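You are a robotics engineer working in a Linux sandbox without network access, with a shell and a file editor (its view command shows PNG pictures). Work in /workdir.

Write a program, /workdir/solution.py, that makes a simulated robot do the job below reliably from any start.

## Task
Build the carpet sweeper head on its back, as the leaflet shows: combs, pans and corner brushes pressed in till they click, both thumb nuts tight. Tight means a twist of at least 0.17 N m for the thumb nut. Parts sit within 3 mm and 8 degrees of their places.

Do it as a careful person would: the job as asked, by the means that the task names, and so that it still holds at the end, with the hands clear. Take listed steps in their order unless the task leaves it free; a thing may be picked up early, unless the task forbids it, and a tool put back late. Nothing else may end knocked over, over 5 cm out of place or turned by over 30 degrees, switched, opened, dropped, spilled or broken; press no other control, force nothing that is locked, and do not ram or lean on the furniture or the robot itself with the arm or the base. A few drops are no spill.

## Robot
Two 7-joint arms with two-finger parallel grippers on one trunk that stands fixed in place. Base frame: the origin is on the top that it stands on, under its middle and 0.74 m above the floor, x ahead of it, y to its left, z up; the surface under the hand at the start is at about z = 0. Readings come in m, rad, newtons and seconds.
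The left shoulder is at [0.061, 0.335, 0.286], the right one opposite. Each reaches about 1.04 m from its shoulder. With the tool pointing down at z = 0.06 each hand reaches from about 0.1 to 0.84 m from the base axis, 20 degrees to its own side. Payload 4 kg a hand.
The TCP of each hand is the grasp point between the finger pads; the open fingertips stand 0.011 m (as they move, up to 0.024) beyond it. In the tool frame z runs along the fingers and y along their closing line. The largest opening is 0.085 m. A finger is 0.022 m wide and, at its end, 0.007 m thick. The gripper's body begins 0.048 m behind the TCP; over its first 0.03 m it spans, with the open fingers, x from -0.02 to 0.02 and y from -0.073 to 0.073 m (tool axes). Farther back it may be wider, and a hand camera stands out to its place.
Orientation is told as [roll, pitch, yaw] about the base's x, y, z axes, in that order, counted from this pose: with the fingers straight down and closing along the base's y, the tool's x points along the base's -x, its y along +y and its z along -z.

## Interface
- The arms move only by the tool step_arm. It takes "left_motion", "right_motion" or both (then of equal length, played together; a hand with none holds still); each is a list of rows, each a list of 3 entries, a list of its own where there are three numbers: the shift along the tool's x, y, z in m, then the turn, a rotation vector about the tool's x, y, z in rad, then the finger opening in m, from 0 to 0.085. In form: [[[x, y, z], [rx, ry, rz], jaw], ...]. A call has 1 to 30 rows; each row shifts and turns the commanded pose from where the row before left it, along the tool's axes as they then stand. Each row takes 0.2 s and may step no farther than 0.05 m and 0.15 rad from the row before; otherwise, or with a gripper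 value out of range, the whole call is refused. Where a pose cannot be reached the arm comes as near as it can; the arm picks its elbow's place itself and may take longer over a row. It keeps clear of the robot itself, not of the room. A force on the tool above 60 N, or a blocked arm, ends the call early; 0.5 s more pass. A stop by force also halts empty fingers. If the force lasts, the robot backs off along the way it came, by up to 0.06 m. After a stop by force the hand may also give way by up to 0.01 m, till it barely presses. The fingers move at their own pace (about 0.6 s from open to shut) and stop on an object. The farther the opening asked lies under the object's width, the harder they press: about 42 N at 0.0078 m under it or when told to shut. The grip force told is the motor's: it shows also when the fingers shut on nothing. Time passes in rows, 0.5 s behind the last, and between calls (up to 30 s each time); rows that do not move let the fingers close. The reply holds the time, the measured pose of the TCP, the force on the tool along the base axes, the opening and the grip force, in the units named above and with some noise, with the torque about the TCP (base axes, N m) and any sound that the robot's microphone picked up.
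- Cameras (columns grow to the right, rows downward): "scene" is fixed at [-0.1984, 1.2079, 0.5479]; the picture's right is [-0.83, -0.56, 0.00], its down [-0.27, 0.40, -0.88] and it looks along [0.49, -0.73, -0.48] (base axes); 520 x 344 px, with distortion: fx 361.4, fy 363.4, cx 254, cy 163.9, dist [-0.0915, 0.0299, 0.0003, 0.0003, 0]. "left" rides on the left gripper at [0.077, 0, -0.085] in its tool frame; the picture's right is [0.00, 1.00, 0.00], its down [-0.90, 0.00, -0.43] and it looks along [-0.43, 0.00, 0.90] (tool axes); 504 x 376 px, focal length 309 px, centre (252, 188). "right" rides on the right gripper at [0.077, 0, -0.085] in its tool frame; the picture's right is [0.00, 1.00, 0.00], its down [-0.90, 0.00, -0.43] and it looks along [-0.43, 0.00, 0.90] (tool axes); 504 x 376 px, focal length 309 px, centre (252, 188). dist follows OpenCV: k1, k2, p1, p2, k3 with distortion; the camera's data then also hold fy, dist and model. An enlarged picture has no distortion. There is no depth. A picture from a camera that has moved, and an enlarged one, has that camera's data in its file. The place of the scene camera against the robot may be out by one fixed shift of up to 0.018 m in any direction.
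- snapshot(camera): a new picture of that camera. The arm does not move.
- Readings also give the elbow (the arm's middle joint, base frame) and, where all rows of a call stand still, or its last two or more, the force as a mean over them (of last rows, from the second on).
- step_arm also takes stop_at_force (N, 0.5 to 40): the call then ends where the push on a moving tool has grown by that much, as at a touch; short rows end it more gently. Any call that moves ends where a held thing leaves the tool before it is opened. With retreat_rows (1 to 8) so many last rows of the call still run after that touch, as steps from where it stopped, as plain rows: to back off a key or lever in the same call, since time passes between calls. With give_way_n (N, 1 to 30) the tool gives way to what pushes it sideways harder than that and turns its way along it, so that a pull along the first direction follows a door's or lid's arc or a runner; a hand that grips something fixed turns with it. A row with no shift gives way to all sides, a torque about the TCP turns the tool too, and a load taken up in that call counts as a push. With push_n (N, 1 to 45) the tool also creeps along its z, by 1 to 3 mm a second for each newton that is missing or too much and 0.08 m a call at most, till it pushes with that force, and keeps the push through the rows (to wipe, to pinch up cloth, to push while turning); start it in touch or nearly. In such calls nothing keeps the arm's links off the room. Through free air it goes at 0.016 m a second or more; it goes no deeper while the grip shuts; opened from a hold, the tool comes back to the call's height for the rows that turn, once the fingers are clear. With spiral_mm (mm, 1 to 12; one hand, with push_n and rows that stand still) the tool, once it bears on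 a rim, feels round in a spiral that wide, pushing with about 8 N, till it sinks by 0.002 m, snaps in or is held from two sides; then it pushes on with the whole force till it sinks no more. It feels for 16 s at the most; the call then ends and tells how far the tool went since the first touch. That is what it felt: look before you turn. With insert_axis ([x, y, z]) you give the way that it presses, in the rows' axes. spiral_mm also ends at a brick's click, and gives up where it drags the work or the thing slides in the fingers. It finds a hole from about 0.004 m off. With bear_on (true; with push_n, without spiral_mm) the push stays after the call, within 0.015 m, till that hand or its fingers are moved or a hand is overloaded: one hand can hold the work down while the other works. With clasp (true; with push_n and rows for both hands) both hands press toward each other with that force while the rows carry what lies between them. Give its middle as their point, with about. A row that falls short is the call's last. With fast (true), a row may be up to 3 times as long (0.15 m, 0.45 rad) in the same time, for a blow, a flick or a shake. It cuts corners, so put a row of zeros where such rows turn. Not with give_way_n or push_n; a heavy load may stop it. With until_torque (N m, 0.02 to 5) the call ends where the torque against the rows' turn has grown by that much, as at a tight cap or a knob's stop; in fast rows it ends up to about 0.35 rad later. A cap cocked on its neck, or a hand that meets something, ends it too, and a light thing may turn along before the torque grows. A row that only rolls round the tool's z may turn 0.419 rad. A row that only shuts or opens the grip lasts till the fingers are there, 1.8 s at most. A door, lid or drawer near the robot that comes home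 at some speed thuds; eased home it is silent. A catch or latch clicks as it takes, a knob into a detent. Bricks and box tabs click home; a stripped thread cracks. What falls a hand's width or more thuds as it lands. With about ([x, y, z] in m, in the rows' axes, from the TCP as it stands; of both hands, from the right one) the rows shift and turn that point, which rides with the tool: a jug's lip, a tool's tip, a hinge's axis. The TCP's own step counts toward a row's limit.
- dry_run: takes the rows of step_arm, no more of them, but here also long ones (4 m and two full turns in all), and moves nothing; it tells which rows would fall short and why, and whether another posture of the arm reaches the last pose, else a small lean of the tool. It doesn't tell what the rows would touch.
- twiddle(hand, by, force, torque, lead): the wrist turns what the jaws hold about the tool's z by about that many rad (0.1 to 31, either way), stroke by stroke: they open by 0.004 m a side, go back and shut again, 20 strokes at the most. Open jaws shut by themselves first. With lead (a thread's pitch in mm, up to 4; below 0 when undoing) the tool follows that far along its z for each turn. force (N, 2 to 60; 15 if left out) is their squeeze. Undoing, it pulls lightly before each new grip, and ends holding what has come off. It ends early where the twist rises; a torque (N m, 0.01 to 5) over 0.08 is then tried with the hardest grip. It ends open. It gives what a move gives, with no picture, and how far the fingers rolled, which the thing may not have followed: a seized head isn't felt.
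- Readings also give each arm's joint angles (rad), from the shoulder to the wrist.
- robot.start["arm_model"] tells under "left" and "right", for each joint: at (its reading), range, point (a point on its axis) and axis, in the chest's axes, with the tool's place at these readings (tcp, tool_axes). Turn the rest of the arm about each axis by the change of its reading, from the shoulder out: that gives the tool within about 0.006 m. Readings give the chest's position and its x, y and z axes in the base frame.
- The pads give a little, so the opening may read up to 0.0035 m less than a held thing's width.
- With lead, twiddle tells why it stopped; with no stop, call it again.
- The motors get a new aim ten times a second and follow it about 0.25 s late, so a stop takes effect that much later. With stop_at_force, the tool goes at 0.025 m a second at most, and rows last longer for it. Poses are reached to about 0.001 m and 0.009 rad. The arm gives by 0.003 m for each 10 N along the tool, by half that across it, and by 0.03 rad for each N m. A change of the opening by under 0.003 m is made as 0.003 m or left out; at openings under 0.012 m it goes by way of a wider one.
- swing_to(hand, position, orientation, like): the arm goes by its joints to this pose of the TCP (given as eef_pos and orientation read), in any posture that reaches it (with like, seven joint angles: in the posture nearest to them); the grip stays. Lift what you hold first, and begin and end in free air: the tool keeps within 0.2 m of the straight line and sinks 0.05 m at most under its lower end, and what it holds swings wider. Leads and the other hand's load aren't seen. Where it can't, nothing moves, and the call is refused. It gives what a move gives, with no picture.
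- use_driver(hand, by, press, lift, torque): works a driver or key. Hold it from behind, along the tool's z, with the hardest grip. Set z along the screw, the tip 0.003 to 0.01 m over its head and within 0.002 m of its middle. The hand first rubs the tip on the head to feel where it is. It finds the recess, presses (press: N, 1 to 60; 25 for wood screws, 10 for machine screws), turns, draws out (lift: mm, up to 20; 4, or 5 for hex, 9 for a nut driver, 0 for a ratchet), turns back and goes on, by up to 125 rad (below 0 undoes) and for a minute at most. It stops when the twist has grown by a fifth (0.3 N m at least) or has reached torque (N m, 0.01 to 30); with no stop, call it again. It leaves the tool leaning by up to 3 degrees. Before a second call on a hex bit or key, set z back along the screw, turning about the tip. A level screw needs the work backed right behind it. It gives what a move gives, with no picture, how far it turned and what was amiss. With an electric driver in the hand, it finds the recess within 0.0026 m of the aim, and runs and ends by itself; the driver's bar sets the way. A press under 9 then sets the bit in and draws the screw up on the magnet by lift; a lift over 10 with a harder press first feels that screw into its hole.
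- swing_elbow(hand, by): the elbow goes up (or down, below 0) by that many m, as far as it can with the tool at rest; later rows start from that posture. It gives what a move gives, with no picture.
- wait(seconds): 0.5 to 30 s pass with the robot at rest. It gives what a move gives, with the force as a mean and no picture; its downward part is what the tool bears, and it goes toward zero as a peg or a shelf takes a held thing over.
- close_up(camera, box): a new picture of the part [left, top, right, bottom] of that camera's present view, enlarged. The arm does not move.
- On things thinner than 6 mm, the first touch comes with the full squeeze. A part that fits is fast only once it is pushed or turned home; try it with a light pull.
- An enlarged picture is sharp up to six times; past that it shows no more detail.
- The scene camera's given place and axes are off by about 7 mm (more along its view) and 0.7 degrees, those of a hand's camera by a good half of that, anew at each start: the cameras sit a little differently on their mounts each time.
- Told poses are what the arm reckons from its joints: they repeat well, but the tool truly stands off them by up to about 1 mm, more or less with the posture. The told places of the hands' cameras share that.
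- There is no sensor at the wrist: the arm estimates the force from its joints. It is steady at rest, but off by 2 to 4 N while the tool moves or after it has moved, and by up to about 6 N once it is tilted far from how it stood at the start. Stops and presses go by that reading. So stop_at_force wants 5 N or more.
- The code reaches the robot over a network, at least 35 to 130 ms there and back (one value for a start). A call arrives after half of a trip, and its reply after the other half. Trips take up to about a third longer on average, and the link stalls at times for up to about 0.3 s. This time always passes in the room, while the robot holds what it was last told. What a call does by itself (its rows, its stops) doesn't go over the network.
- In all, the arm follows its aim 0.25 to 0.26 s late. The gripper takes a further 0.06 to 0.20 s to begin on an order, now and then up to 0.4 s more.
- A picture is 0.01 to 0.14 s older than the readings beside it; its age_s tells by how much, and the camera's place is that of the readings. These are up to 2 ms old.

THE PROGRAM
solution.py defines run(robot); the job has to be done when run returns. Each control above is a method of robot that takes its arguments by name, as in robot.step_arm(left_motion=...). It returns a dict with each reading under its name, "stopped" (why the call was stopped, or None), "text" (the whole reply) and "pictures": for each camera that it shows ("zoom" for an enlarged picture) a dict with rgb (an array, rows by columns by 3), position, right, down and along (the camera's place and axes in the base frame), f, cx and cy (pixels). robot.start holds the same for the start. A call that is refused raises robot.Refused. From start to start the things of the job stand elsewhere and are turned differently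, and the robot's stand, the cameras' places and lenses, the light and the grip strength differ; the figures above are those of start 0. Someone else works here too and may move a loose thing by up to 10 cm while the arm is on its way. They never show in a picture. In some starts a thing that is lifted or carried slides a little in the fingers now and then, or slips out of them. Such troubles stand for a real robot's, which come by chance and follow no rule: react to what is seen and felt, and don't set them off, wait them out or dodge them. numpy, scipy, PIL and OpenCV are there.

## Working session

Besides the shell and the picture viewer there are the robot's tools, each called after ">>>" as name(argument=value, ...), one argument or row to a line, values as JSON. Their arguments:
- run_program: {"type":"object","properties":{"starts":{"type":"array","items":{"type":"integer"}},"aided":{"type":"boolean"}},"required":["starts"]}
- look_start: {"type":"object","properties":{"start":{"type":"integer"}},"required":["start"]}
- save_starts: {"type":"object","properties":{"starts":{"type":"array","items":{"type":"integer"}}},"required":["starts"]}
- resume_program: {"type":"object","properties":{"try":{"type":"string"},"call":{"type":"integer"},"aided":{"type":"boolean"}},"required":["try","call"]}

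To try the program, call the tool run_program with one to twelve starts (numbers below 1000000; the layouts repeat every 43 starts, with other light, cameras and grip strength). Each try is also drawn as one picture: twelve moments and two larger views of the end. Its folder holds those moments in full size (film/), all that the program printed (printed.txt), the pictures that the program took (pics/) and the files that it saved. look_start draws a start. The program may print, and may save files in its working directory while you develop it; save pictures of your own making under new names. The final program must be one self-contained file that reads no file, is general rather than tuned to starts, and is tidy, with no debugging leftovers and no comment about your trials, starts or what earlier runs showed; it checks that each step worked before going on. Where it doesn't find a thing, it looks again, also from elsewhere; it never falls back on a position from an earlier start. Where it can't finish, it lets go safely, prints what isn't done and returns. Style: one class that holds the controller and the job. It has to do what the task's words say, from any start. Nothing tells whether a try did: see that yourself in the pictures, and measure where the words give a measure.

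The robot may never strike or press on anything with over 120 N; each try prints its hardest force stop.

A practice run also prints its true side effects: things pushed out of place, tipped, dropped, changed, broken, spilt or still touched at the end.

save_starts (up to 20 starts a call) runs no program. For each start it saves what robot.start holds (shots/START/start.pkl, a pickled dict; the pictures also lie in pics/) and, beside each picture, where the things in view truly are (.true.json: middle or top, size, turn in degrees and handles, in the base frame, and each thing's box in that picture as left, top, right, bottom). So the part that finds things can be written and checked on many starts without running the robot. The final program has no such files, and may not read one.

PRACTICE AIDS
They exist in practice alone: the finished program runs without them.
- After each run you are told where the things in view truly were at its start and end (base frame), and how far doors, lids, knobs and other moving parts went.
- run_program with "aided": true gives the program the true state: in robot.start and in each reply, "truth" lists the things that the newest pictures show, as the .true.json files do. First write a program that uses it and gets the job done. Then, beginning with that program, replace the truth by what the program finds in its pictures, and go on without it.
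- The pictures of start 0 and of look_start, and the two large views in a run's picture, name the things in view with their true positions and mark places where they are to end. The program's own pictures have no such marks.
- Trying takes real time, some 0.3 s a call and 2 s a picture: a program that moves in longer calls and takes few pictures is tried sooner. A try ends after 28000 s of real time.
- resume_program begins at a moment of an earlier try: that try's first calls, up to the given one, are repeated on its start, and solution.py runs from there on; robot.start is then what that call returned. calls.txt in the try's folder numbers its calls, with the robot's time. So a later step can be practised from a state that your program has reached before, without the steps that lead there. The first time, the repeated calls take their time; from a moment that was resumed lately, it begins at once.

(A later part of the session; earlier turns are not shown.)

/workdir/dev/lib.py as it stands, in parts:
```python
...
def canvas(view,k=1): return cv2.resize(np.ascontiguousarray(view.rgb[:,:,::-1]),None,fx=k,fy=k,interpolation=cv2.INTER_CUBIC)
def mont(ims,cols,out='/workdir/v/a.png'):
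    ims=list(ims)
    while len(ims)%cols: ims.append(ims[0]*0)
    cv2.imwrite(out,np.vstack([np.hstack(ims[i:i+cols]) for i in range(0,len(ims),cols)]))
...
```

>>> run_program(
  starts=[470561,785216,845415,645746,497219,372538,464267,607295,405375,40,41,42],
  aided=false,
)

```text
start 470561: the program ran to its end; ended at 1727 s after 996 calls; force stops 0; side effects: none; picture: runs/048_start470561/film.png
truly, at the start (base frame, m): sweeper housing middle [0.283, 0.15, 0.03], turned -80.0 degrees; brush roller middle [0.188, 0.479, 0.028], turned -94.0 degrees; wheel guard middle [0.387, -0.079, 0.004], turned -90.0 degrees; brush roller middle [0.26, 0.474, 0.028], turned -94.0 degrees; wheel guard middle [0.497, -0.15, 0.004], turned -93.0 degrees; sweeper wheel middle [0.219, -0.081, 0.03], turned -88.0 degrees; sweeper wheel middle [0.221, -0.133, 0.03], turned -88.0 degrees; sweeper wheel middle [0.223, -0.185, 0.03], turned -88.0 degrees; sweeper wheel middle [0.224, -0.237, 0.03], turned -88.0 degrees; brush comb middle [0.453, 0.25, 0.019], turned -74.0 degrees; dust pan middle [0.382, 0.485, 0.02], turned -88.0 degrees; thumb nut middle [0.381, -0.33, 0.005], turned -151.0 degrees; brush comb middle [0.466, 0.059, 0.005], turned 77.0 degrees; dust pan middle [0.513, 0.492, 0.02], turned 76.0 degrees; thumb nut middle [0.512, -0.269, 0.005], turned 107.0 degrees; corner brush middle [0.337, -0.266, 0.01], turned 98.0 degrees
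truly, at the end (base frame, m): sweeper housing middle [0.278, 0.154, 0.03], turned -83.0 degrees; brush roller middle [0.301, 0.156, 0.04], turned 97.0 degrees; wheel guard middle [0.267, 0.254, 0.048], turned -84.0 degrees; brush roller middle [0.256, 0.152, 0.04], turned 97.0 degrees; wheel guard middle [0.29, 0.055, 0.048], turned -84.0 degrees; sweeper wheel middle [0.239, 0.049, 0.04], turned -83.0 degrees; sweeper wheel middle [0.318, 0.259, 0.04], turned -83.0 degrees; brush comb middle [0.325, 0.16, 0.023], turned -83.0 degrees; dust pan middle [0.354, 0.163, 0.024], turned -83.0 degrees; thumb nut middle [0.267, 0.254, 0.057], turned 13.0 degrees; corner brush middle [0.214, 0.011, 0.054], turned 133.0 degrees; corner brush middle [0.183, 0.279, 0.054], turned 50.0 degrees; corner brush middle [0.342, 0.298, 0.054], turned -14.0 degrees; soap pump middle [0.345, 0.706, 0.062], turned -90.0 degrees; soap pump middle [0.345, 0.774, 0.062], turned -90.0 degrees; hand wash carton middle [0.333, -0.745, 0.05], turned -90.0 degrees
The sweeper head is built.

start 785216: the program ran to its end; ended at 1880 s after 1024 calls; force stops 0; side effects: none; picture: runs/048_start785216/film.png
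truly, at the start (base frame, m): sweeper housing middle [0.243, 0.234, 0.03], turned -89.0 degrees; brush roller middle [0.178, 0.581, 0.028], turned -112.0 degrees; wheel guard middle [0.597, -0.072, 0.004], turned 146.0 degrees; wheel guard middle [0.436, -0.047, 0.004], turned -92.0 degrees; sweeper wheel middle [0.251, 0.024, 0.03], turned -109.0 degrees; sweeper wheel middle [0.234, -0.025, 0.03], turned -109.0 degrees; sweeper wheel middle [0.218, -0.074, 0.03], turned -109.0 degrees; sweeper wheel middle [0.2, -0.123, 0.03], turned -109.0 degrees; brush comb middle [0.435, 0.353, 0.005], turned -78.0 degrees; dust pan middle [0.377, 0.562, 0.02], turned -102.0 degrees; thumb nut middle [0.393, 0.013, 0.005], turned -100.0 degrees; brush comb middle [0.437, 0.152, 0.005], turned -113.0 degrees; dust pan middle [0.563, 0.575, 0.02], turned -131.0 degrees; thumb nut middle [0.436, -0.228, 0.005], turned 80.0 degrees; corner brush middle [0.376, -0.109, 0.01], turned -150.0 degrees; corner brush middle [0.318, -0.178, 0.01], turned -69.0 degrees
truly, at the end (base frame, m): sweeper housing middle [0.243, 0.216, 0.03], turned -89.0 degrees; brush roller middle [0.22, 0.216, 0.04], turned 91.0 degrees; wheel guard middle [0.241, 0.317, 0.048], turned -89.0 degrees; brush roller middle [0.265, 0.217, 0.04], turned 91.0 degrees; wheel guard middle [0.245, 0.116, 0.048], turned -89.0 degrees; sweeper wheel middle [0.297, 0.117, 0.04], turned -88.0 degrees; sweeper wheel middle [0.293, 0.317, 0.04], turned -89.0 degrees; brush comb middle [0.29, 0.217, 0.023], turned 91.0 degrees; dust pan middle [0.319, 0.218, 0.024], turned -89.0 degrees; dust pan middle [0.167, 0.215, 0.024], turned 91.0 degrees; corner brush middle [0.326, 0.083, 0.054], turned -150.0 degrees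; corner brush middle [0.32, 0.353, 0.054], turned -98.0 degrees; hand wash carton middle [0.332, -0.645, 0.05], turned -90.0 degrees; floor cleaner carton middle [0.332, -0.555, 0.05], turned -90.0 degrees; roller holder middle [0.211, 0.568, 0.016], turned -112.0 degrees
Trouble: the pan is not in its place.
The sweeper head is built.

start 845415: the program ran to its end; ended at 2011 s after 1174 calls; force stops 0; side effects: none; picture: runs/048_start845415/film.png
truly, at the start (base frame, m): sweeper housing middle [0.308, 0.207, 0.03], turned -87.0 degrees; brush roller middle [0.218, 0.519, 0.028], turned -72.0 degrees; wheel guard middle [0.396, -0.052, 0.004], turned -86.0 degrees; brush roller middle [0.287, 0.541, 0.028], turned -72.0 degrees; wheel guard middle [0.15, -0.197, 0.004], turned -13.0 degrees; sweeper wheel middle [0.239, -0.035, 0.03], turned -82.0 degrees; sweeper wheel middle [0.247, -0.086, 0.03], turned -82.0 degrees; sweeper wheel middle [0.254, -0.138, 0.03], turned -82.0 degrees; sweeper wheel middle [0.26, -0.19, 0.03], turned -82.0 degrees; brush comb middle [0.474, 0.336, 0.019], turned -87.0 degrees; dust pan middle [0.389, 0.471, 0.02], turned -87.0 degrees; thumb nut middle [0.445, -0.151, 0.005], turned 61.0 degrees; brush comb middle [0.472, 0.116, 0.019], turned -77.0 degrees; dust pan middle [0.556, 0.49, 0.02], turned 5.0 degrees; thumb nut middle [0.391, -0.132, 0.005], turned -131.0 degrees; corner brush middle [0.559, -0.275, 0.01], turned -45.0 degrees
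truly, at the end (base frame, m): sweeper housing middle [0.299, 0.205, 0.03], turned -88.0 degrees; brush roller middle [0.322, 0.206, 0.04], turned 92.0 degrees; wheel guard middle [0.296, 0.305, 0.048], turned -88.0 degrees; brush roller middle [0.277, 0.205, 0.04], turned 92.0 degrees; wheel guard middle [0.302, 0.106, 0.048], turned -88.0 degrees; sweeper wheel middle [0.25, 0.103, 0.04], turned -88.0 degrees; sweeper wheel middle [0.354, 0.107, 0.04], turned -88.0 degrees; sweeper wheel middle [0.348, 0.307, 0.04], turned -89.0 degrees; sweeper wheel middle [0.245, 0.303, 0.04], turned -89.0 degrees; brush comb middle [0.346, 0.207, 0.023], turned 92.0 degrees; dust pan middle [0.375, 0.208, 0.024], turned -88.0 degrees; thumb nut middle [0.296, 0.305, 0.057], turned 123.0 degrees; brush comb middle [0.252, 0.204, 0.023], turned -88.0 degrees; dust pan middle [0.223, 0.203, 0.024], turned -88.0 degrees; thumb nut middle [0.302, 0.105, 0.057], turned -84.0 degrees; corner brush middle [0.215, 0.338, 0.054], turned 34.0 degrees
Trouble: the comb slipped out of the left hand.
Trouble: the wheel does not go into its seat.
Trouble: the guard slipped out of the right hand.
Trouble: the nut slipped out of the right hand.
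The sweeper head is built.

start 645746: the program ran to its end; ended at 1790 s after 978 calls; force stops 0; side effects: none; picture: runs/048_start645746/film.png
truly, at the start (base frame, m): sweeper housing middle [0.316, 0.23, 0.03], turned -91.0 degrees; brush roller middle [0.146, 0.533, 0.028], turned -58.0 degrees; wheel guard middle [0.411, 0.016, 0.004], turned 78.0 degrees; brush roller middle [0.207, 0.571, 0.028], turned -58.0 degrees; wheel guard middle [0.396, -0.087, 0.004], turned -91.0 degrees; sweeper wheel middle [0.154, 0.015, 0.03], turned -60.0 degrees; sweeper wheel middle [0.18, -0.03, 0.03], turned -60.0 degrees; sweeper wheel middle [0.206, -0.075, 0.03], turned -60.0 degrees; sweeper wheel middle [0.231, -0.12, 0.03], turned -60.0 degrees; brush comb middle [0.452, 0.34, 0.019], turned -83.0 degrees; dust pan middle [0.356, 0.527, 0.02], turned -124.0 degrees; thumb nut middle [0.31, -0.149, 0.005], turned -132.0 degrees; brush comb middle [0.462, 0.151, 0.019], turned -86.0 degrees; dust pan middle [0.521, 0.609, 0.02], turned 126.0 degrees; thumb nut middle [0.638, -0.025, 0.005], turned -8.0 degrees; corner brush middle [0.119, 0.171, 0.01], turned -113.0 degrees
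truly, at the end (base frame, m): sweeper housing middle [0.327, 0.23, 0.03], turned -80.0 degrees; brush roller middle [0.349, 0.233, 0.04], turned 100.0 degrees; wheel guard middle [0.309, 0.328, 0.048], turned 100.0 degrees; brush roller middle [0.305, 0.225, 0.04], turned 100.0 degrees; wheel guard middle [0.344, 0.131, 0.048], turned -80.0 degrees; sweeper wheel middle [0.36, 0.337, 0.04], turned 100.0 degrees; sweeper wheel middle [0.258, 0.319, 0.04], turned 100.0 degrees; brush comb middle [0.373, 0.238, 0.023], turned -80.0 degrees; dust pan middle [0.252, 0.216, 0.024], turned -80.0 degrees; thumb nut middle [0.309, 0.328, 0.057], turned 38.0 degrees; brush comb middle [0.28, 0.221, 0.023], turned -80.0 degrees; dust pan middle [0.401, 0.243, 0.024], turned 100.0 degrees; corner brush middle [0.224, 0.348, 0.054], turned -124.0 degrees; corner brush middle [0.381, 0.377, 0.054], turned 41.0 degrees; soap pump middle [0.346, 0.806, 0.062], turned -90.0 degrees; soap pump middle [0.346, 0.874, 0.062], turned -90.0 degrees
Trouble: the brush is not in its place.
The sweeper head is built.

start 497219: the program ran to its end; ended at 1687 s after 952 calls; force stops 0; side effects: none; picture: runs/048_start497219/film.png
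truly, at the start (base frame, m): sweeper housing middle [0.289, 0.167, 0.03], turned 94.0 degrees; brush roller middle [0.203, 0.46, 0.028], turned -105.0 degrees; wheel guard middle [0.526, -0.333, 0.004], turned -82.0 degrees; brush roller middle [0.272, 0.441, 0.028], turned -105.0 degrees; wheel guard middle [0.323, -0.132, 0.004], turned -179.0 degrees; sweeper wheel middle [0.25, -0.053, 0.03], turned -96.0 degrees; sweeper wheel middle [0.244, -0.105, 0.03], turned -96.0 degrees; sweeper wheel middle [0.239, -0.157, 0.03], turned -96.0 degrees; sweeper wheel middle [0.232, -0.208, 0.03], turned -96.0 degrees; brush comb middle [0.449, 0.245, 0.019], turned -79.0 degrees; dust pan middle [0.365, 0.502, 0.02], turned -88.0 degrees; brush comb middle [0.43, 0.031, 0.019], turned -93.0 degrees; dust pan middle [0.511, 0.57, 0.02], turned -14.0 degrees; corner brush middle [0.26, -0.381, 0.01], turned -102.0 degrees; corner brush middle [0.48, -0.214, 0.01], turned 19.0 degrees; corner brush middle [0.27, -0.317, 0.01], turned 91.0 degrees
truly, at the end (base frame, m): sweeper housing middle [0.285, 0.168, 0.03], turned 95.0 degrees; brush roller middle [0.308, 0.169, 0.04], turned 95.0 degrees; wheel guard middle [0.277, 0.268, 0.048], turned -85.0 degrees; brush roller middle [0.263, 0.166, 0.04], turned 95.0 degrees; wheel guard middle [0.294, 0.068, 0.048], turned -85.0 degrees; sweeper wheel middle [0.225, 0.263, 0.04], turned -85.0 degrees; sweeper wheel middle [0.329, 0.272, 0.04], turned -85.0 degrees; sweeper wheel middle [0.242, 0.063, 0.04], turned -85.0 degrees; sweeper wheel middle [0.346, 0.072, 0.04], turned -85.0 degrees; brush comb middle [0.238, 0.164, 0.023], turned -85.0 degrees; dust pan middle [0.21, 0.162, 0.024], turned -85.0 degrees; thumb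 nut middle [0.293, 0.068, 0.057], turned -161.0 degrees; brush comb middle [0.332, 0.172, 0.023], turned -85.0 degrees; dust pan middle [0.361, 0.174, 0.024], turned -85.0 degrees; thumb nut middle [0.277, 0.268, 0.057], turned 111.0 degrees; corner brush middle [0.194, 0.296, 0.054], turned -129.0 degrees
The sweeper head is built.

start 372538: the program ran to its end; ended at 1716 s after 944 calls; force stops 0; side effects: none; picture: runs/048_start372538/film.png
truly, at the start (base frame, m): sweeper housing middle [0.296, 0.199, 0.03], turned -94.0 degrees; brush roller middle [0.199, 0.526, 0.028], turned -92.0 degrees; wheel guard middle [0.417, -0.016, 0.004], turned -85.0 degrees; brush roller middle [0.271, 0.523, 0.028], turned -92.0 degrees; wheel guard middle [0.453, -0.075, 0.004], turned -91.0 degrees; sweeper wheel middle [0.24, -0.05, 0.03], turned -83.0 degrees; sweeper wheel middle [0.247, -0.101, 0.03], turned -83.0 degrees; sweeper wheel middle [0.253, -0.153, 0.03], turned -83.0 degrees; sweeper wheel middle [0.258, -0.205, 0.03], turned -83.0 degrees; brush comb middle [0.434, 0.334, 0.019], turned -89.0 degrees; dust pan middle [0.365, 0.506, 0.02], turned 95.0 degrees; thumb nut middle [0.375, -0.215, 0.005], turned 172.0 degrees; brush comb middle [0.467, 0.127, 0.005], turned 92.0 degrees; dust pan middle [0.509, 0.537, 0.02], turned 76.0 degrees; thumb nut middle [0.519, -0.194, 0.005], turned 154.0 degrees; corner brush middle [0.076, -0.109, 0.01], turned -35.0 degrees
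truly, at the end (base frame, m): sweeper housing middle [0.297, 0.194, 0.03], turned -93.0 degrees; brush roller middle [0.319, 0.192, 0.04], turned 87.0 degrees; wheel guard middle [0.303, 0.293, 0.048], turned -93.0 degrees; brush roller middle [0.275, 0.195, 0.04], turned 87.0 degrees; wheel guard middle [0.292, 0.094, 0.048], turned -93.0 degrees; sweeper wheel middle [0.24, 0.095, 0.04], turned -93.0 degrees; sweeper wheel middle [0.353, 0.291, 0.04], turned -93.0 degrees; sweeper wheel middle [0.344, 0.091, 0.04], turned -93.0 degrees; sweeper wheel middle [0.249, 0.295, 0.04], turned -93.0 degrees; brush comb middle [0.344, 0.191, 0.023], turned 87.0 degrees; dust pan middle [0.221, 0.197, 0.024], turned 87.0 degrees; thumb nut middle [0.292, 0.094, 0.057], turned -39.0 degrees; brush comb middle [0.25, 0.196, 0.023], turned 87.0 degrees; dust pan middle [0.373, 0.19, 0.024], turned 87.0 degrees; thumb nut middle [0.302, 0.293, 0.057], turned -121.0 degrees; corner brush middle [0.383, 0.325, 0.054], turned -110.0 degrees
The sweeper head is built.

start 464267: the program ran to its end; ended at 1687 s after 951 calls; force stops 0; side effects: none; picture: runs/048_start464267/film.png
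truly, at the start (base frame, m): sweeper housing middle [0.293, 0.264, 0.03], turned -93.0 degrees; brush roller middle [0.173, 0.564, 0.028], turned -112.0 degrees; wheel guard middle [0.379, -0.013, 0.004], turned -169.0 degrees; brush roller middle [0.24, 0.537, 0.028], turned -112.0 degrees; wheel guard middle [0.541, -0.219, 0.004], turned 87.0 degrees; sweeper wheel middle [0.26, 0.002, 0.03], turned -103.0 degrees; sweeper wheel middle [0.249, -0.048, 0.03], turned -103.0 degrees; sweeper wheel middle [0.237, -0.099, 0.03], turned -103.0 degrees; sweeper wheel middle [0.225, -0.149, 0.03], turned -103.0 degrees; brush comb middle [0.426, 0.326, 0.019], turned -90.0 degrees; dust pan middle [0.343, 0.615, 0.02], turned 88.0 degrees; thumb nut middle [0.445, -0.291, 0.005], turned -132.0 degrees; brush comb middle [0.448, 0.115, 0.019], turned -88.0 degrees; dust pan middle [0.518, 0.547, 0.02], turned 96.0 degrees; thumb nut middle [0.125, -0.201, 0.005], turned -170.0 degrees; corner brush middle [0.613, -0.102, 0.01], turned 40.0 degrees
truly, at the end (base frame, m): sweeper housing middle [0.293, 0.259, 0.03], turned -94.0 degrees; brush roller middle [0.316, 0.258, 0.04], turned 86.0 degrees; wheel guard middle [0.301, 0.359, 0.048], turned -94.0 degrees; brush roller middle [0.271, 0.261, 0.04], turned 86.0 degrees; wheel guard middle [0.287, 0.159, 0.048], turned 86.0 degrees; sweeper wheel middle [0.234, 0.162, 0.04], turned -94.0 degrees; sweeper wheel middle [0.338, 0.155, 0.04], turned -94.0 degrees; sweeper wheel middle [0.352, 0.355, 0.04], turned -94.0 degrees; sweeper wheel middle [0.248, 0.362, 0.04], turned -94.0 degrees; brush comb middle [0.247, 0.262, 0.023], turned -94.0 degrees; dust pan middle [0.218, 0.264, 0.024], turned 86.0 degrees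; thumb nut middle [0.287, 0.159, 0.057], turned 76.0 degrees; brush comb middle [0.34, 0.256, 0.023], turned -94.0 degrees; dust pan middle [0.369, 0.254, 0.024], turned 86.0 degrees; thumb nut middle [0.3, 0.359, 0.057], turned -121.0 degrees; corner brush middle [0.364, 0.119, 0.054], turned 137.0 degrees
Trouble: the brush is not in its place.
The sweeper head is built.

start 607295: the program ran to its end; ended at 1764 s after 1032 calls; force stops 0; side effects: none; picture: runs/048_start607295/film.png
truly, at the start (base frame, m): sweeper housing middle [0.33, 0.267, 0.03], turned -87.0 degrees; brush roller middle [0.281, 0.573, 0.028], turned -59.0 degrees; wheel guard middle [0.371, -0.053, 0.004], turned -141.0 degrees; brush roller middle [0.342, 0.61, 0.028], turned -59.0 degrees; wheel guard middle [0.295, -0.247, 0.004], turned 135.0 degrees; sweeper wheel middle [0.256, 0.06, 0.03], turned -90.0 degrees; sweeper wheel middle [0.256, 0.008, 0.03], turned -90.0 degrees; sweeper wheel middle [0.256, -0.044, 0.03], turned -90.0 degrees; sweeper wheel middle [0.254, -0.096, 0.03], turned -90.0 degrees; brush comb middle [0.464, 0.335, 0.019], turned -93.0 degrees; dust pan middle [0.531, 0.593, 0.02], turned 71.0 degrees; thumb nut middle [0.065, 0.17, 0.005], turned -30.0 degrees; brush comb middle [0.465, 0.145, 0.019], turned -90.0 degrees; dust pan middle [0.447, 0.55, 0.02], turned -90.0 degrees; thumb nut middle [0.544, -0.135, 0.005], turned 86.0 degrees; corner brush middle [0.131, 0.231, 0.01], turned 59.0 degrees
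truly, at the end (base frame, m): sweeper housing middle [0.327, 0.261, 0.03], turned -87.0 degrees; brush roller middle [0.349, 0.263, 0.04], turned 93.0 degrees; wheel guard middle [0.32, 0.361, 0.048], turned -87.0 degrees; brush roller middle [0.304, 0.26, 0.04], turned 93.0 degrees; wheel guard middle [0.333, 0.162, 0.048], turned -87.0 degrees; sweeper wheel middle [0.384, 0.164, 0.04], turned -87.0 degrees; sweeper wheel middle [0.28, 0.158, 0.04], turned -87.0 degrees; sweeper wheel middle [0.269, 0.358, 0.04], turned -87.0 degrees; sweeper wheel middle [0.373, 0.363, 0.04], turned -87.0 degrees; brush comb middle [0.374, 0.264, 0.023], turned 93.0 degrees; dust pan middle [0.402, 0.265, 0.024], turned 93.0 degrees; thumb nut middle [0.321, 0.361, 0.057], turned 9.0 degrees; brush comb middle [0.28, 0.259, 0.023], turned -87.0 degrees; dust pan middle [0.251, 0.257, 0.024], turned -87.0 degrees; thumb nut middle [0.332, 0.161, 0.057], turned -93.0 degrees; corner brush middle [0.239, 0.392, 0.054], turned -172.0 degrees
Trouble: the pan slipped out of the left hand.
Trouble: the brush is not seen between the fingers.
The sweeper head is built.

start 405375: the program ran to its end; ended at 1621 s after 928 calls; force stops 0; side effects: none; picture: runs/048_start405375/film.png
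truly, at the start (base frame, m): sweeper housing middle [0.3, -0.318, 0.03], turned -89.0 degrees; brush roller middle [0.211, -0.045, 0.028], turned -101.0 degrees; wheel guard middle [0.132, -0.801, 0.004], turned 84.0 degrees; brush roller middle [0.281, -0.058, 0.028], turned -101.0 degrees; wheel guard middle [0.358, -0.619, 0.004], turned 49.0 degrees; sweeper wheel middle [0.241, -0.562, 0.03], turned -90.0 degrees; sweeper wheel middle [0.241, -0.614, 0.03], turned -90.0 degrees; sweeper wheel middle [0.241, -0.666, 0.03], turned -90.0 degrees; sweeper wheel middle [0.239, -0.718, 0.03], turned -90.0 degrees; brush comb middle [0.43, -0.187, 0.019], turned -88.0 degrees; dust pan middle [0.362, -0.007, 0.02], turned -87.0 degrees; thumb nut middle [0.401, -0.5, 0.005], turned 89.0 degrees; brush comb middle [0.457, -0.464, 0.019], turned -87.0 degrees; dust pan middle [0.467, 0.028, 0.02], turned -94.0 degrees; thumb nut middle [0.499, -0.593, 0.005], turned -109.0 degrees; corner brush middle [0.158, -0.557, 0.01], turned 90.0 degrees
truly, at the end (base frame, m): sweeper housing middle [0.302, -0.318, 0.03], turned -84.0 degrees; brush roller middle [0.28, -0.321, 0.04], turned -84.0 degrees; wheel guard middle [0.312, -0.418, 0.048], turned 96.0 degrees; brush roller middle [0.325, -0.316, 0.04], turned -84.0 degrees; wheel guard middle [0.293, -0.219, 0.048], turned 96.0 degrees; sweeper wheel middle [0.261, -0.424, 0.04], turned -84.0 degrees; sweeper wheel middle [0.365, -0.413, 0.04], turned -84.0 degrees; sweeper wheel middle [0.241, -0.224, 0.04], turned -84.0 degrees; sweeper wheel middle [0.344, -0.213, 0.04], turned -85.0 degrees; brush comb middle [0.256, -0.323, 0.023], turned -84.0 degrees; dust pan middle [0.227, -0.326, 0.024], turned -84.0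 degrees; thumb nut middle [0.292, -0.219, 0.057], turned -122.0 degrees; dust pan middle [0.378, -0.311, 0.024], turned -84.0 degrees; thumb nut middle [0.313, -0.418, 0.057], turned 39.0 degrees; corner brush middle [0.209, -0.192, 0.054], turned -112.0 degrees; corner brush middle [0.237, -0.461, 0.054], turned -46.0 degrees
The sweeper head is built.

start 40: the program ran to its end; ended at 1992 s after 1106 calls; force stops 0; side effects: none; picture: runs/048_start40/film.png
truly, at the start (base frame, m): sweeper housing middle [0.29, 0.221, 0.03], turned -179.0 degrees; brush roller middle [0.164, 0.552, 0.028], turned -86.0 degrees; wheel guard middle [0.54, -0.139, 0.004], turned 65.0 degrees; brush roller middle [0.236, 0.557, 0.028], turned -86.0 degrees; wheel guard middle [0.369, 0.001, 0.004], turned 97.0 degrees; sweeper wheel middle [0.133, 0.068, 0.03], turned -65.0 degrees; sweeper wheel middle [0.155, 0.021, 0.03], turned -65.0 degrees; sweeper wheel middle [0.177, -0.026, 0.03], turned -65.0 degrees; sweeper wheel middle [0.198, -0.074, 0.03], turned -65.0 degrees; brush comb middle [0.406, 0.387, 0.005], turned 157.0 degrees; dust pan middle [0.341, 0.557, 0.02], turned -89.0 degrees; thumb nut middle [0.319, -0.082, 0.005], turned -34.0 degrees; brush comb middle [0.491, 0.113, 0.019], turned -86.0 degrees; dust pan middle [0.491, 0.591, 0.02], turned 141.0 degrees; thumb nut middle [0.245, -0.176, 0.005], turned -120.0 degrees; corner brush middle [0.324, 0.074, 0.01], turned -29.0 degrees
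truly, at the end (base frame, m): sweeper housing middle [0.305, 0.192, 0.03], turned -171.0 degrees; brush roller middle [0.309, 0.17, 0.04], turned -171.0 degrees; wheel guard middle [0.207, 0.176, 0.048], turned -171.0 degrees; brush roller middle [0.302, 0.215, 0.04], turned -171.0 degrees; wheel guard middle [0.404, 0.209, 0.048], turned -171.0 degrees; sweeper wheel middle [0.199, 0.227, 0.04], turned -171.0 degrees; sweeper wheel middle [0.214, 0.125, 0.04], turned 9.0 degrees; sweeper wheel middle [0.396, 0.259, 0.04], turned -171.0 degrees; sweeper wheel middle [0.413, 0.157, 0.04], turned 9.0 degrees; brush comb middle [0.298, 0.238, 0.023], turned 9.0 degrees; dust pan middle [0.293, 0.267, 0.024], turned -171.0 degrees; thumb nut middle [0.207, 0.176, 0.057], turned 111.0 degrees; brush comb middle [0.313, 0.146, 0.023], turned -171.0 degrees; dust pan middle [0.317, 0.117, 0.024], turned 9.0 degrees; thumb nut middle [0.404, 0.208, 0.057], turned 27.0 degrees; corner brush middle [0.185, 0.092, 0.054], turned -79.0 degrees
Trouble: the wheel slipped out of the right hand.
Trouble: the wheel is out of reach.
Trouble: the brush is not in its place.
The sweeper head is built.

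start 41: the program ran to its end; ended at 1761 s after 1000 calls; force stops 0; side effects: none; picture: runs/048_start41/film.png
truly, at the start (base frame, m): sweeper housing middle [0.302, 0.16, 0.03], turned -90.0 degrees; brush roller middle [0.228, 0.441, 0.028], turned -89.0 degrees; wheel guard middle [0.376, -0.06, 0.004], turned -91.0 degrees; brush roller middle [0.3, 0.442, 0.028], turned -89.0 degrees; wheel guard middle [0.45, -0.179, 0.004], turned 115.0 degrees; sweeper wheel middle [0.234, -0.025, 0.03], turned -92.0 degrees; sweeper wheel middle [0.232, -0.077, 0.03], turned -92.0 degrees; sweeper wheel middle [0.231, -0.129, 0.03], turned -92.0 degrees; sweeper wheel middle [0.228, -0.181, 0.03], turned -92.0 degrees; brush comb middle [0.449, 0.268, 0.019], turned -95.0 degrees; dust pan middle [0.551, 0.512, 0.02], turned -76.0 degrees; thumb nut middle [0.548, -0.095, 0.005], turned 60.0 degrees; brush comb middle [0.448, 0.072, 0.019], turned -89.0 degrees; dust pan middle [0.444, 0.458, 0.02], turned 74.0 degrees; thumb nut middle [0.401, -0.353, 0.005], turned -81.0 degrees; corner brush middle [0.145, -0.208, 0.01], turned 159.0 degrees
truly, at the end (base frame, m): sweeper housing middle [0.295, 0.155, 0.03], turned -90.0 degrees; brush roller middle [0.317, 0.154, 0.04], turned 90.0 degrees; wheel guard middle [0.295, 0.055, 0.048], turned -90.0 degrees; brush roller middle [0.273, 0.155, 0.04], turned 90.0 degrees; wheel guard middle [0.295, 0.255, 0.048], turned 90.0 degrees; sweeper wheel middle [0.347, 0.255, 0.04], turned -89.0 degrees; sweeper wheel middle [0.348, 0.054, 0.04], turned -90.0 degrees; sweeper wheel middle [0.244, 0.054, 0.04], turned -90.0 degrees; sweeper wheel middle [0.243, 0.254, 0.04], turned -89.0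 degrees; brush comb middle [0.342, 0.155, 0.023], turned 90.0 degrees; dust pan middle [0.371, 0.155, 0.024], turned -90.0 degrees; thumb nut middle [0.296, 0.055, 0.057], turned 175.0 degrees; brush comb middle [0.248, 0.155, 0.023], turned -90.0 degrees; dust pan middle [0.219, 0.154, 0.024], turned 90.0 degrees; thumb nut middle [0.295, 0.255, 0.057], turned 135.0 degrees; corner brush middle [0.374, 0.29, 0.054], turned 37.0 degrees
Trouble: the nut is not seen between the fingers.
Trouble: the nut is not seen between the fingers.
Trouble: the nut is not seen between the fingers.
The sweeper head is built.

start 42: the program ran to its end; ended at 1707 s after 989 calls; force stops 0; side effects: none; picture: runs/048_start42/film.png
truly, at the start (base frame, m): sweeper housing middle [0.309, 0.234, 0.03], turned -91.0 degrees; brush roller middle [0.176, 0.542, 0.028], turned -94.0 degrees; wheel guard middle [0.404, -0.009, 0.004], turned -79.0 degrees; brush roller middle [0.248, 0.537, 0.028], turned -94.0 degrees; wheel guard middle [0.423, -0.101, 0.004], turned 78.0 degrees; sweeper wheel middle [0.254, 0.034, 0.03], turned -96.0 degrees; sweeper wheel middle [0.249, -0.018, 0.03], turned -96.0 degrees; sweeper wheel middle [0.244, -0.07, 0.03], turned -96.0 degrees; sweeper wheel middle [0.237, -0.121, 0.03], turned -96.0 degrees; brush comb middle [0.457, 0.327, 0.019], turned -97.0 degrees; dust pan middle [0.332, 0.596, 0.02], turned -89.0 degrees; thumb nut middle [0.455, 0.168, 0.005], turned -109.0 degrees; brush comb middle [0.556, -0.068, 0.005], turned 95.0 degrees; dust pan middle [0.564, 0.578, 0.02], turned 97.0 degrees; corner brush middle [0.355, -0.221, 0.01], turned 175.0 degrees; corner brush middle [0.283, -0.216, 0.01],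 turned -94.0 degrees
truly, at the end (base frame, m): sweeper housing middle [0.321, 0.241, 0.03], turned -85.0 degrees; brush roller middle [0.343, 0.243, 0.04], turned 95.0 degrees; wheel guard middle [0.33, 0.142, 0.048], turned -86.0 degrees; brush roller middle [0.298, 0.238, 0.04], turned 95.0 degrees; wheel guard middle [0.311, 0.34, 0.048], turned 95.0 degrees; sweeper wheel middle [0.277, 0.137, 0.04], turned -85.0 degrees; sweeper wheel middle [0.363, 0.344, 0.04], turned -85.0 degrees; sweeper wheel middle [0.26, 0.335, 0.04], turned -85.0 degrees; sweeper wheel middle [0.381, 0.145, 0.04], turned -84.0 degrees; brush comb middle [0.367, 0.245, 0.023], turned 95.0 degrees; dust pan middle [0.245, 0.234, 0.024], turned -85.0 degrees; thumb nut middle [0.312, 0.34, 0.057], turned -3.0 degrees; brush comb middle [0.274, 0.237, 0.023], turned -85.0 degrees; dust pan middle [0.396, 0.247, 0.024], turned 95.0 degrees; thumb nut middle [0.329, 0.141, 0.058], turned -27.0 degrees; corner brush middle [0.252, 0.099, 0.054], turned -125.0 degrees
Trouble: the guard is not in its place.
The sweeper head is built.
```

```bash
cd /workdir; du -sh runs/048_*; ls runs/048_start42 runs/048_start42/pics | head -20; ls runs/048_start42/pics | tail -8; ls runs/048_start42/pics | wc -l; cat $(ls runs/048_start42/pics/*.json | tail -1)
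```

```text
44M	runs/048_start372538
47M	runs/048_start40
49M	runs/048_start405375
46M	runs/048_start41
43M	runs/048_start42
47M	runs/048_start464267
43M	runs/048_start470561
45M	runs/048_start497219
47M	runs/048_start607295
38M	runs/048_start645746
51M	runs/048_start785216
54M	runs/048_start845415
runs/048_start42:
calls.txt
film
film.png
pics
printed.txt
solution.py

runs/048_start42/pics:
000_left.json
000_left.png
000_right.json
000_right.png
000_scene.json
000_scene.png
009_left.json
009_left.png
012_left.json
012_left.png
016_left.json
985_right.json
985_right.png
990_right.json
990_right.png
994_right.json
994_right.png
997_right.json
997_right.png
320
{"position": [0.2702, 0.2028, 0.1433], "right": [0.9849, -0.1732, -0.0004], "down": [-0.1261, -0.7184, 0.6842], "along": [-0.1187, -0.6737, -0.7294], "f": 308.6, "cx": 252.0, "cy": 188.0, "age_s": 0.035}
```

```bash
cd /workdir && cat > dev/ends.py <<'E'
import sys,glob,cv2,numpy as np
# ends.py RUNNO starts... : last hand picture of each try, cropped round the red housing and enlarged -> v/a.png
T=[]
for s in sys.argv[2:]:
    f=max(glob.glob(f'/workdir/runs/{sys.argv[1]}_start{s}/pics/*.png'),key=lambda f:int(f.split('/')[-1].split('_')[0])); im=cv2.imread(f)
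    h=cv2.cvtColor(im,cv2.COLOR_BGR2HSV); m=np.uint8(((h[...,0]<7)|(h[...,0]>172))&(h[...,1]>130)&(h[...,2]>40))
    n,l,st,c=cv2.connectedComponentsWithStats(cv2.morphologyEx(m,cv2.MORPH_CLOSE,np.ones((25,25)))); k=1+st[1:,4].argmax(); x,y,w,hh=st[k,:4]
    r=int(max(w,hh)/2+22); P=cv2.copyMakeBorder(im,r,r,r,r,0); cx,cy=x+w//2+r,y+hh//2+r
    t=cv2.resize(P[cy-r:cy+r,cx-r:cx+r],(600,600),interpolation=cv2.INTER_CUBIC); t=np.uint8(255*(t/255)**.75)
    cv2.putText(t,s+' '+f.split('/')[-1],(6,22),0,.7,(0,255,255),2); T.append(t)
while len(T)%3: T.append(0*T[0])
cv2.imwrite('/workdir/v/a.png',np.vstack([np.hstack(T[i:i+3]) for i in range(0,len(T),3)]))
E
python3 dev/ends.py 048 470561 785216 845415 645746 497219 372538 && cp v/a.png v/e1.png && python3 dev/ends.py 048 464267 607295 405375 40 41 42 && cp v/a.png v/e2.png
```

```text
(no output)
```

View /workdir/v/e1.png

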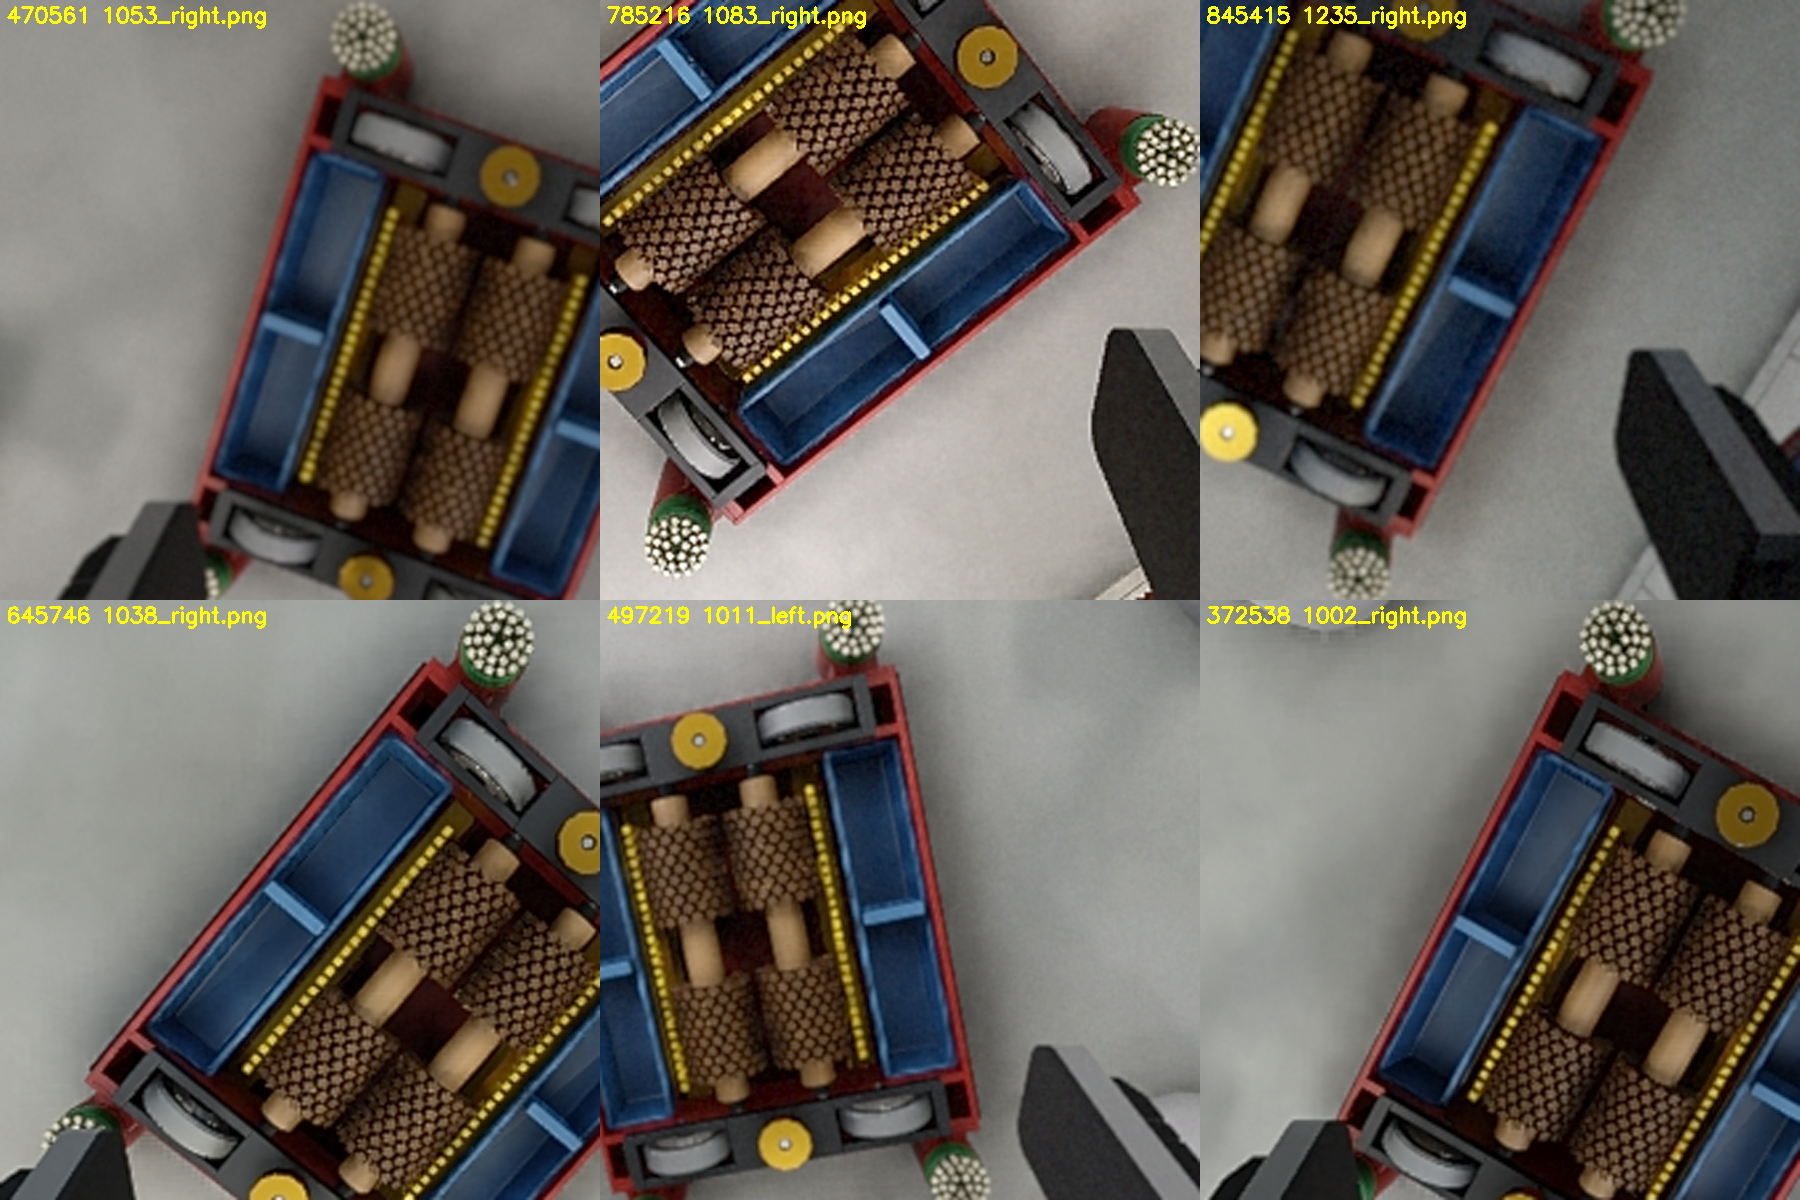

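View /workdir/v/e2.png

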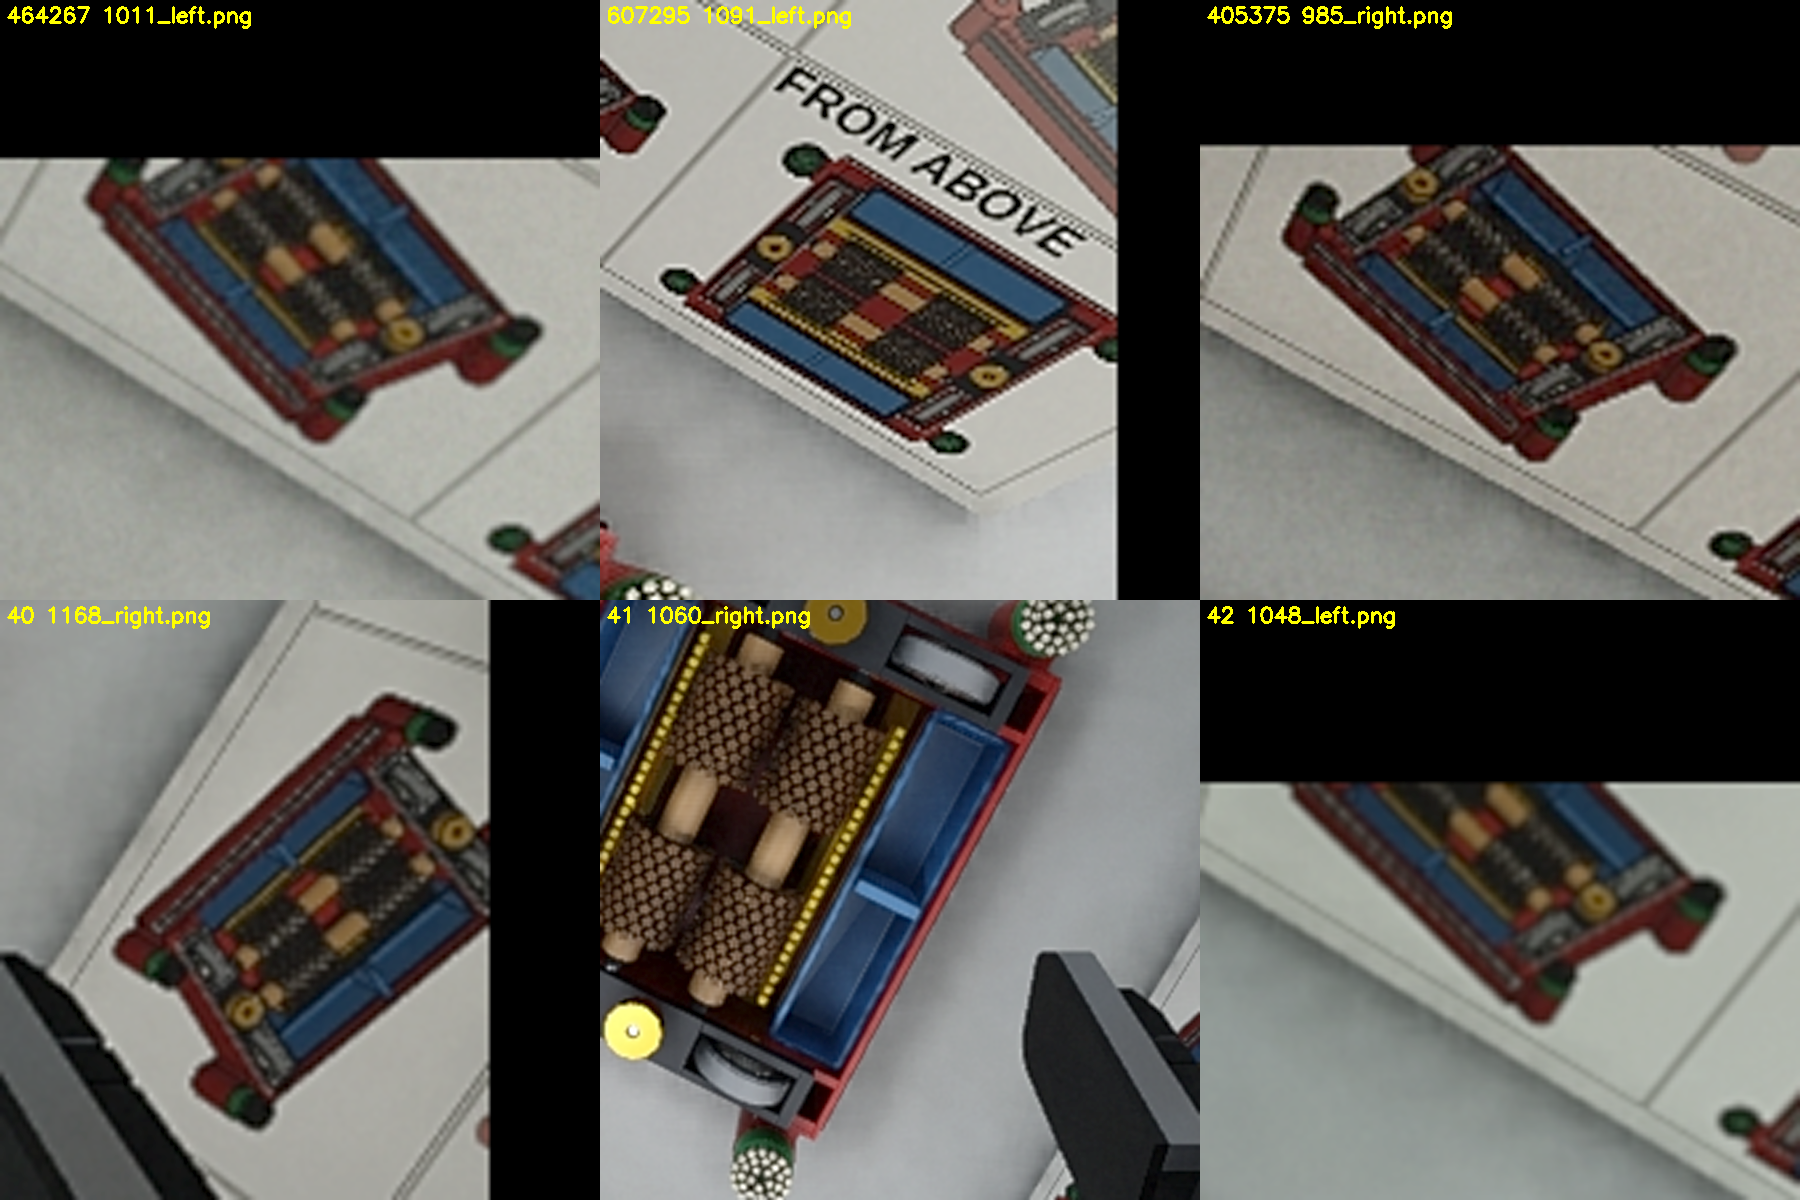

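```bash
cd /workdir && cat > dev/ends.py <<'E'
import sys,glob,cv2,numpy as np
# ends.py RUNNO starts... : middle of the last hand picture of each try, enlarged -> v/a.png
T=[]
for s in sys.argv[2:]:
    f=max(glob.glob(f'/workdir/runs/{sys.argv[1]}_start{s}/pics/*.png'),key=lambda f:int(f.split('/')[-1].split('_')[0])); im=cv2.imread(f)
    r=158; t=cv2.resize(im[188-r:188+r,252-r:252+r],(560,560),interpolation=cv2.INTER_CUBIC); t=np.uint8(255*(t/255)**.75)
    cv2.putText(t,s,(6,22),0,.7,(0,255,255),2); T.append(t)
while len(T)%3: T.append(0*T[0])
cv2.imwrite('/workdir/v/a.png',np.vstack([np.hstack(T[i:i+3]) for i in range(0,len(T),3)]))
E
python3 dev/ends.py 048 470561 785216 845415 645746 497219 372538 && cp v/a.png v/e1.png && python3 dev/ends.py 048 464267 607295 405375 40 41 42 && cp v/a.png v/e2.png
```

```text
(no output)
```

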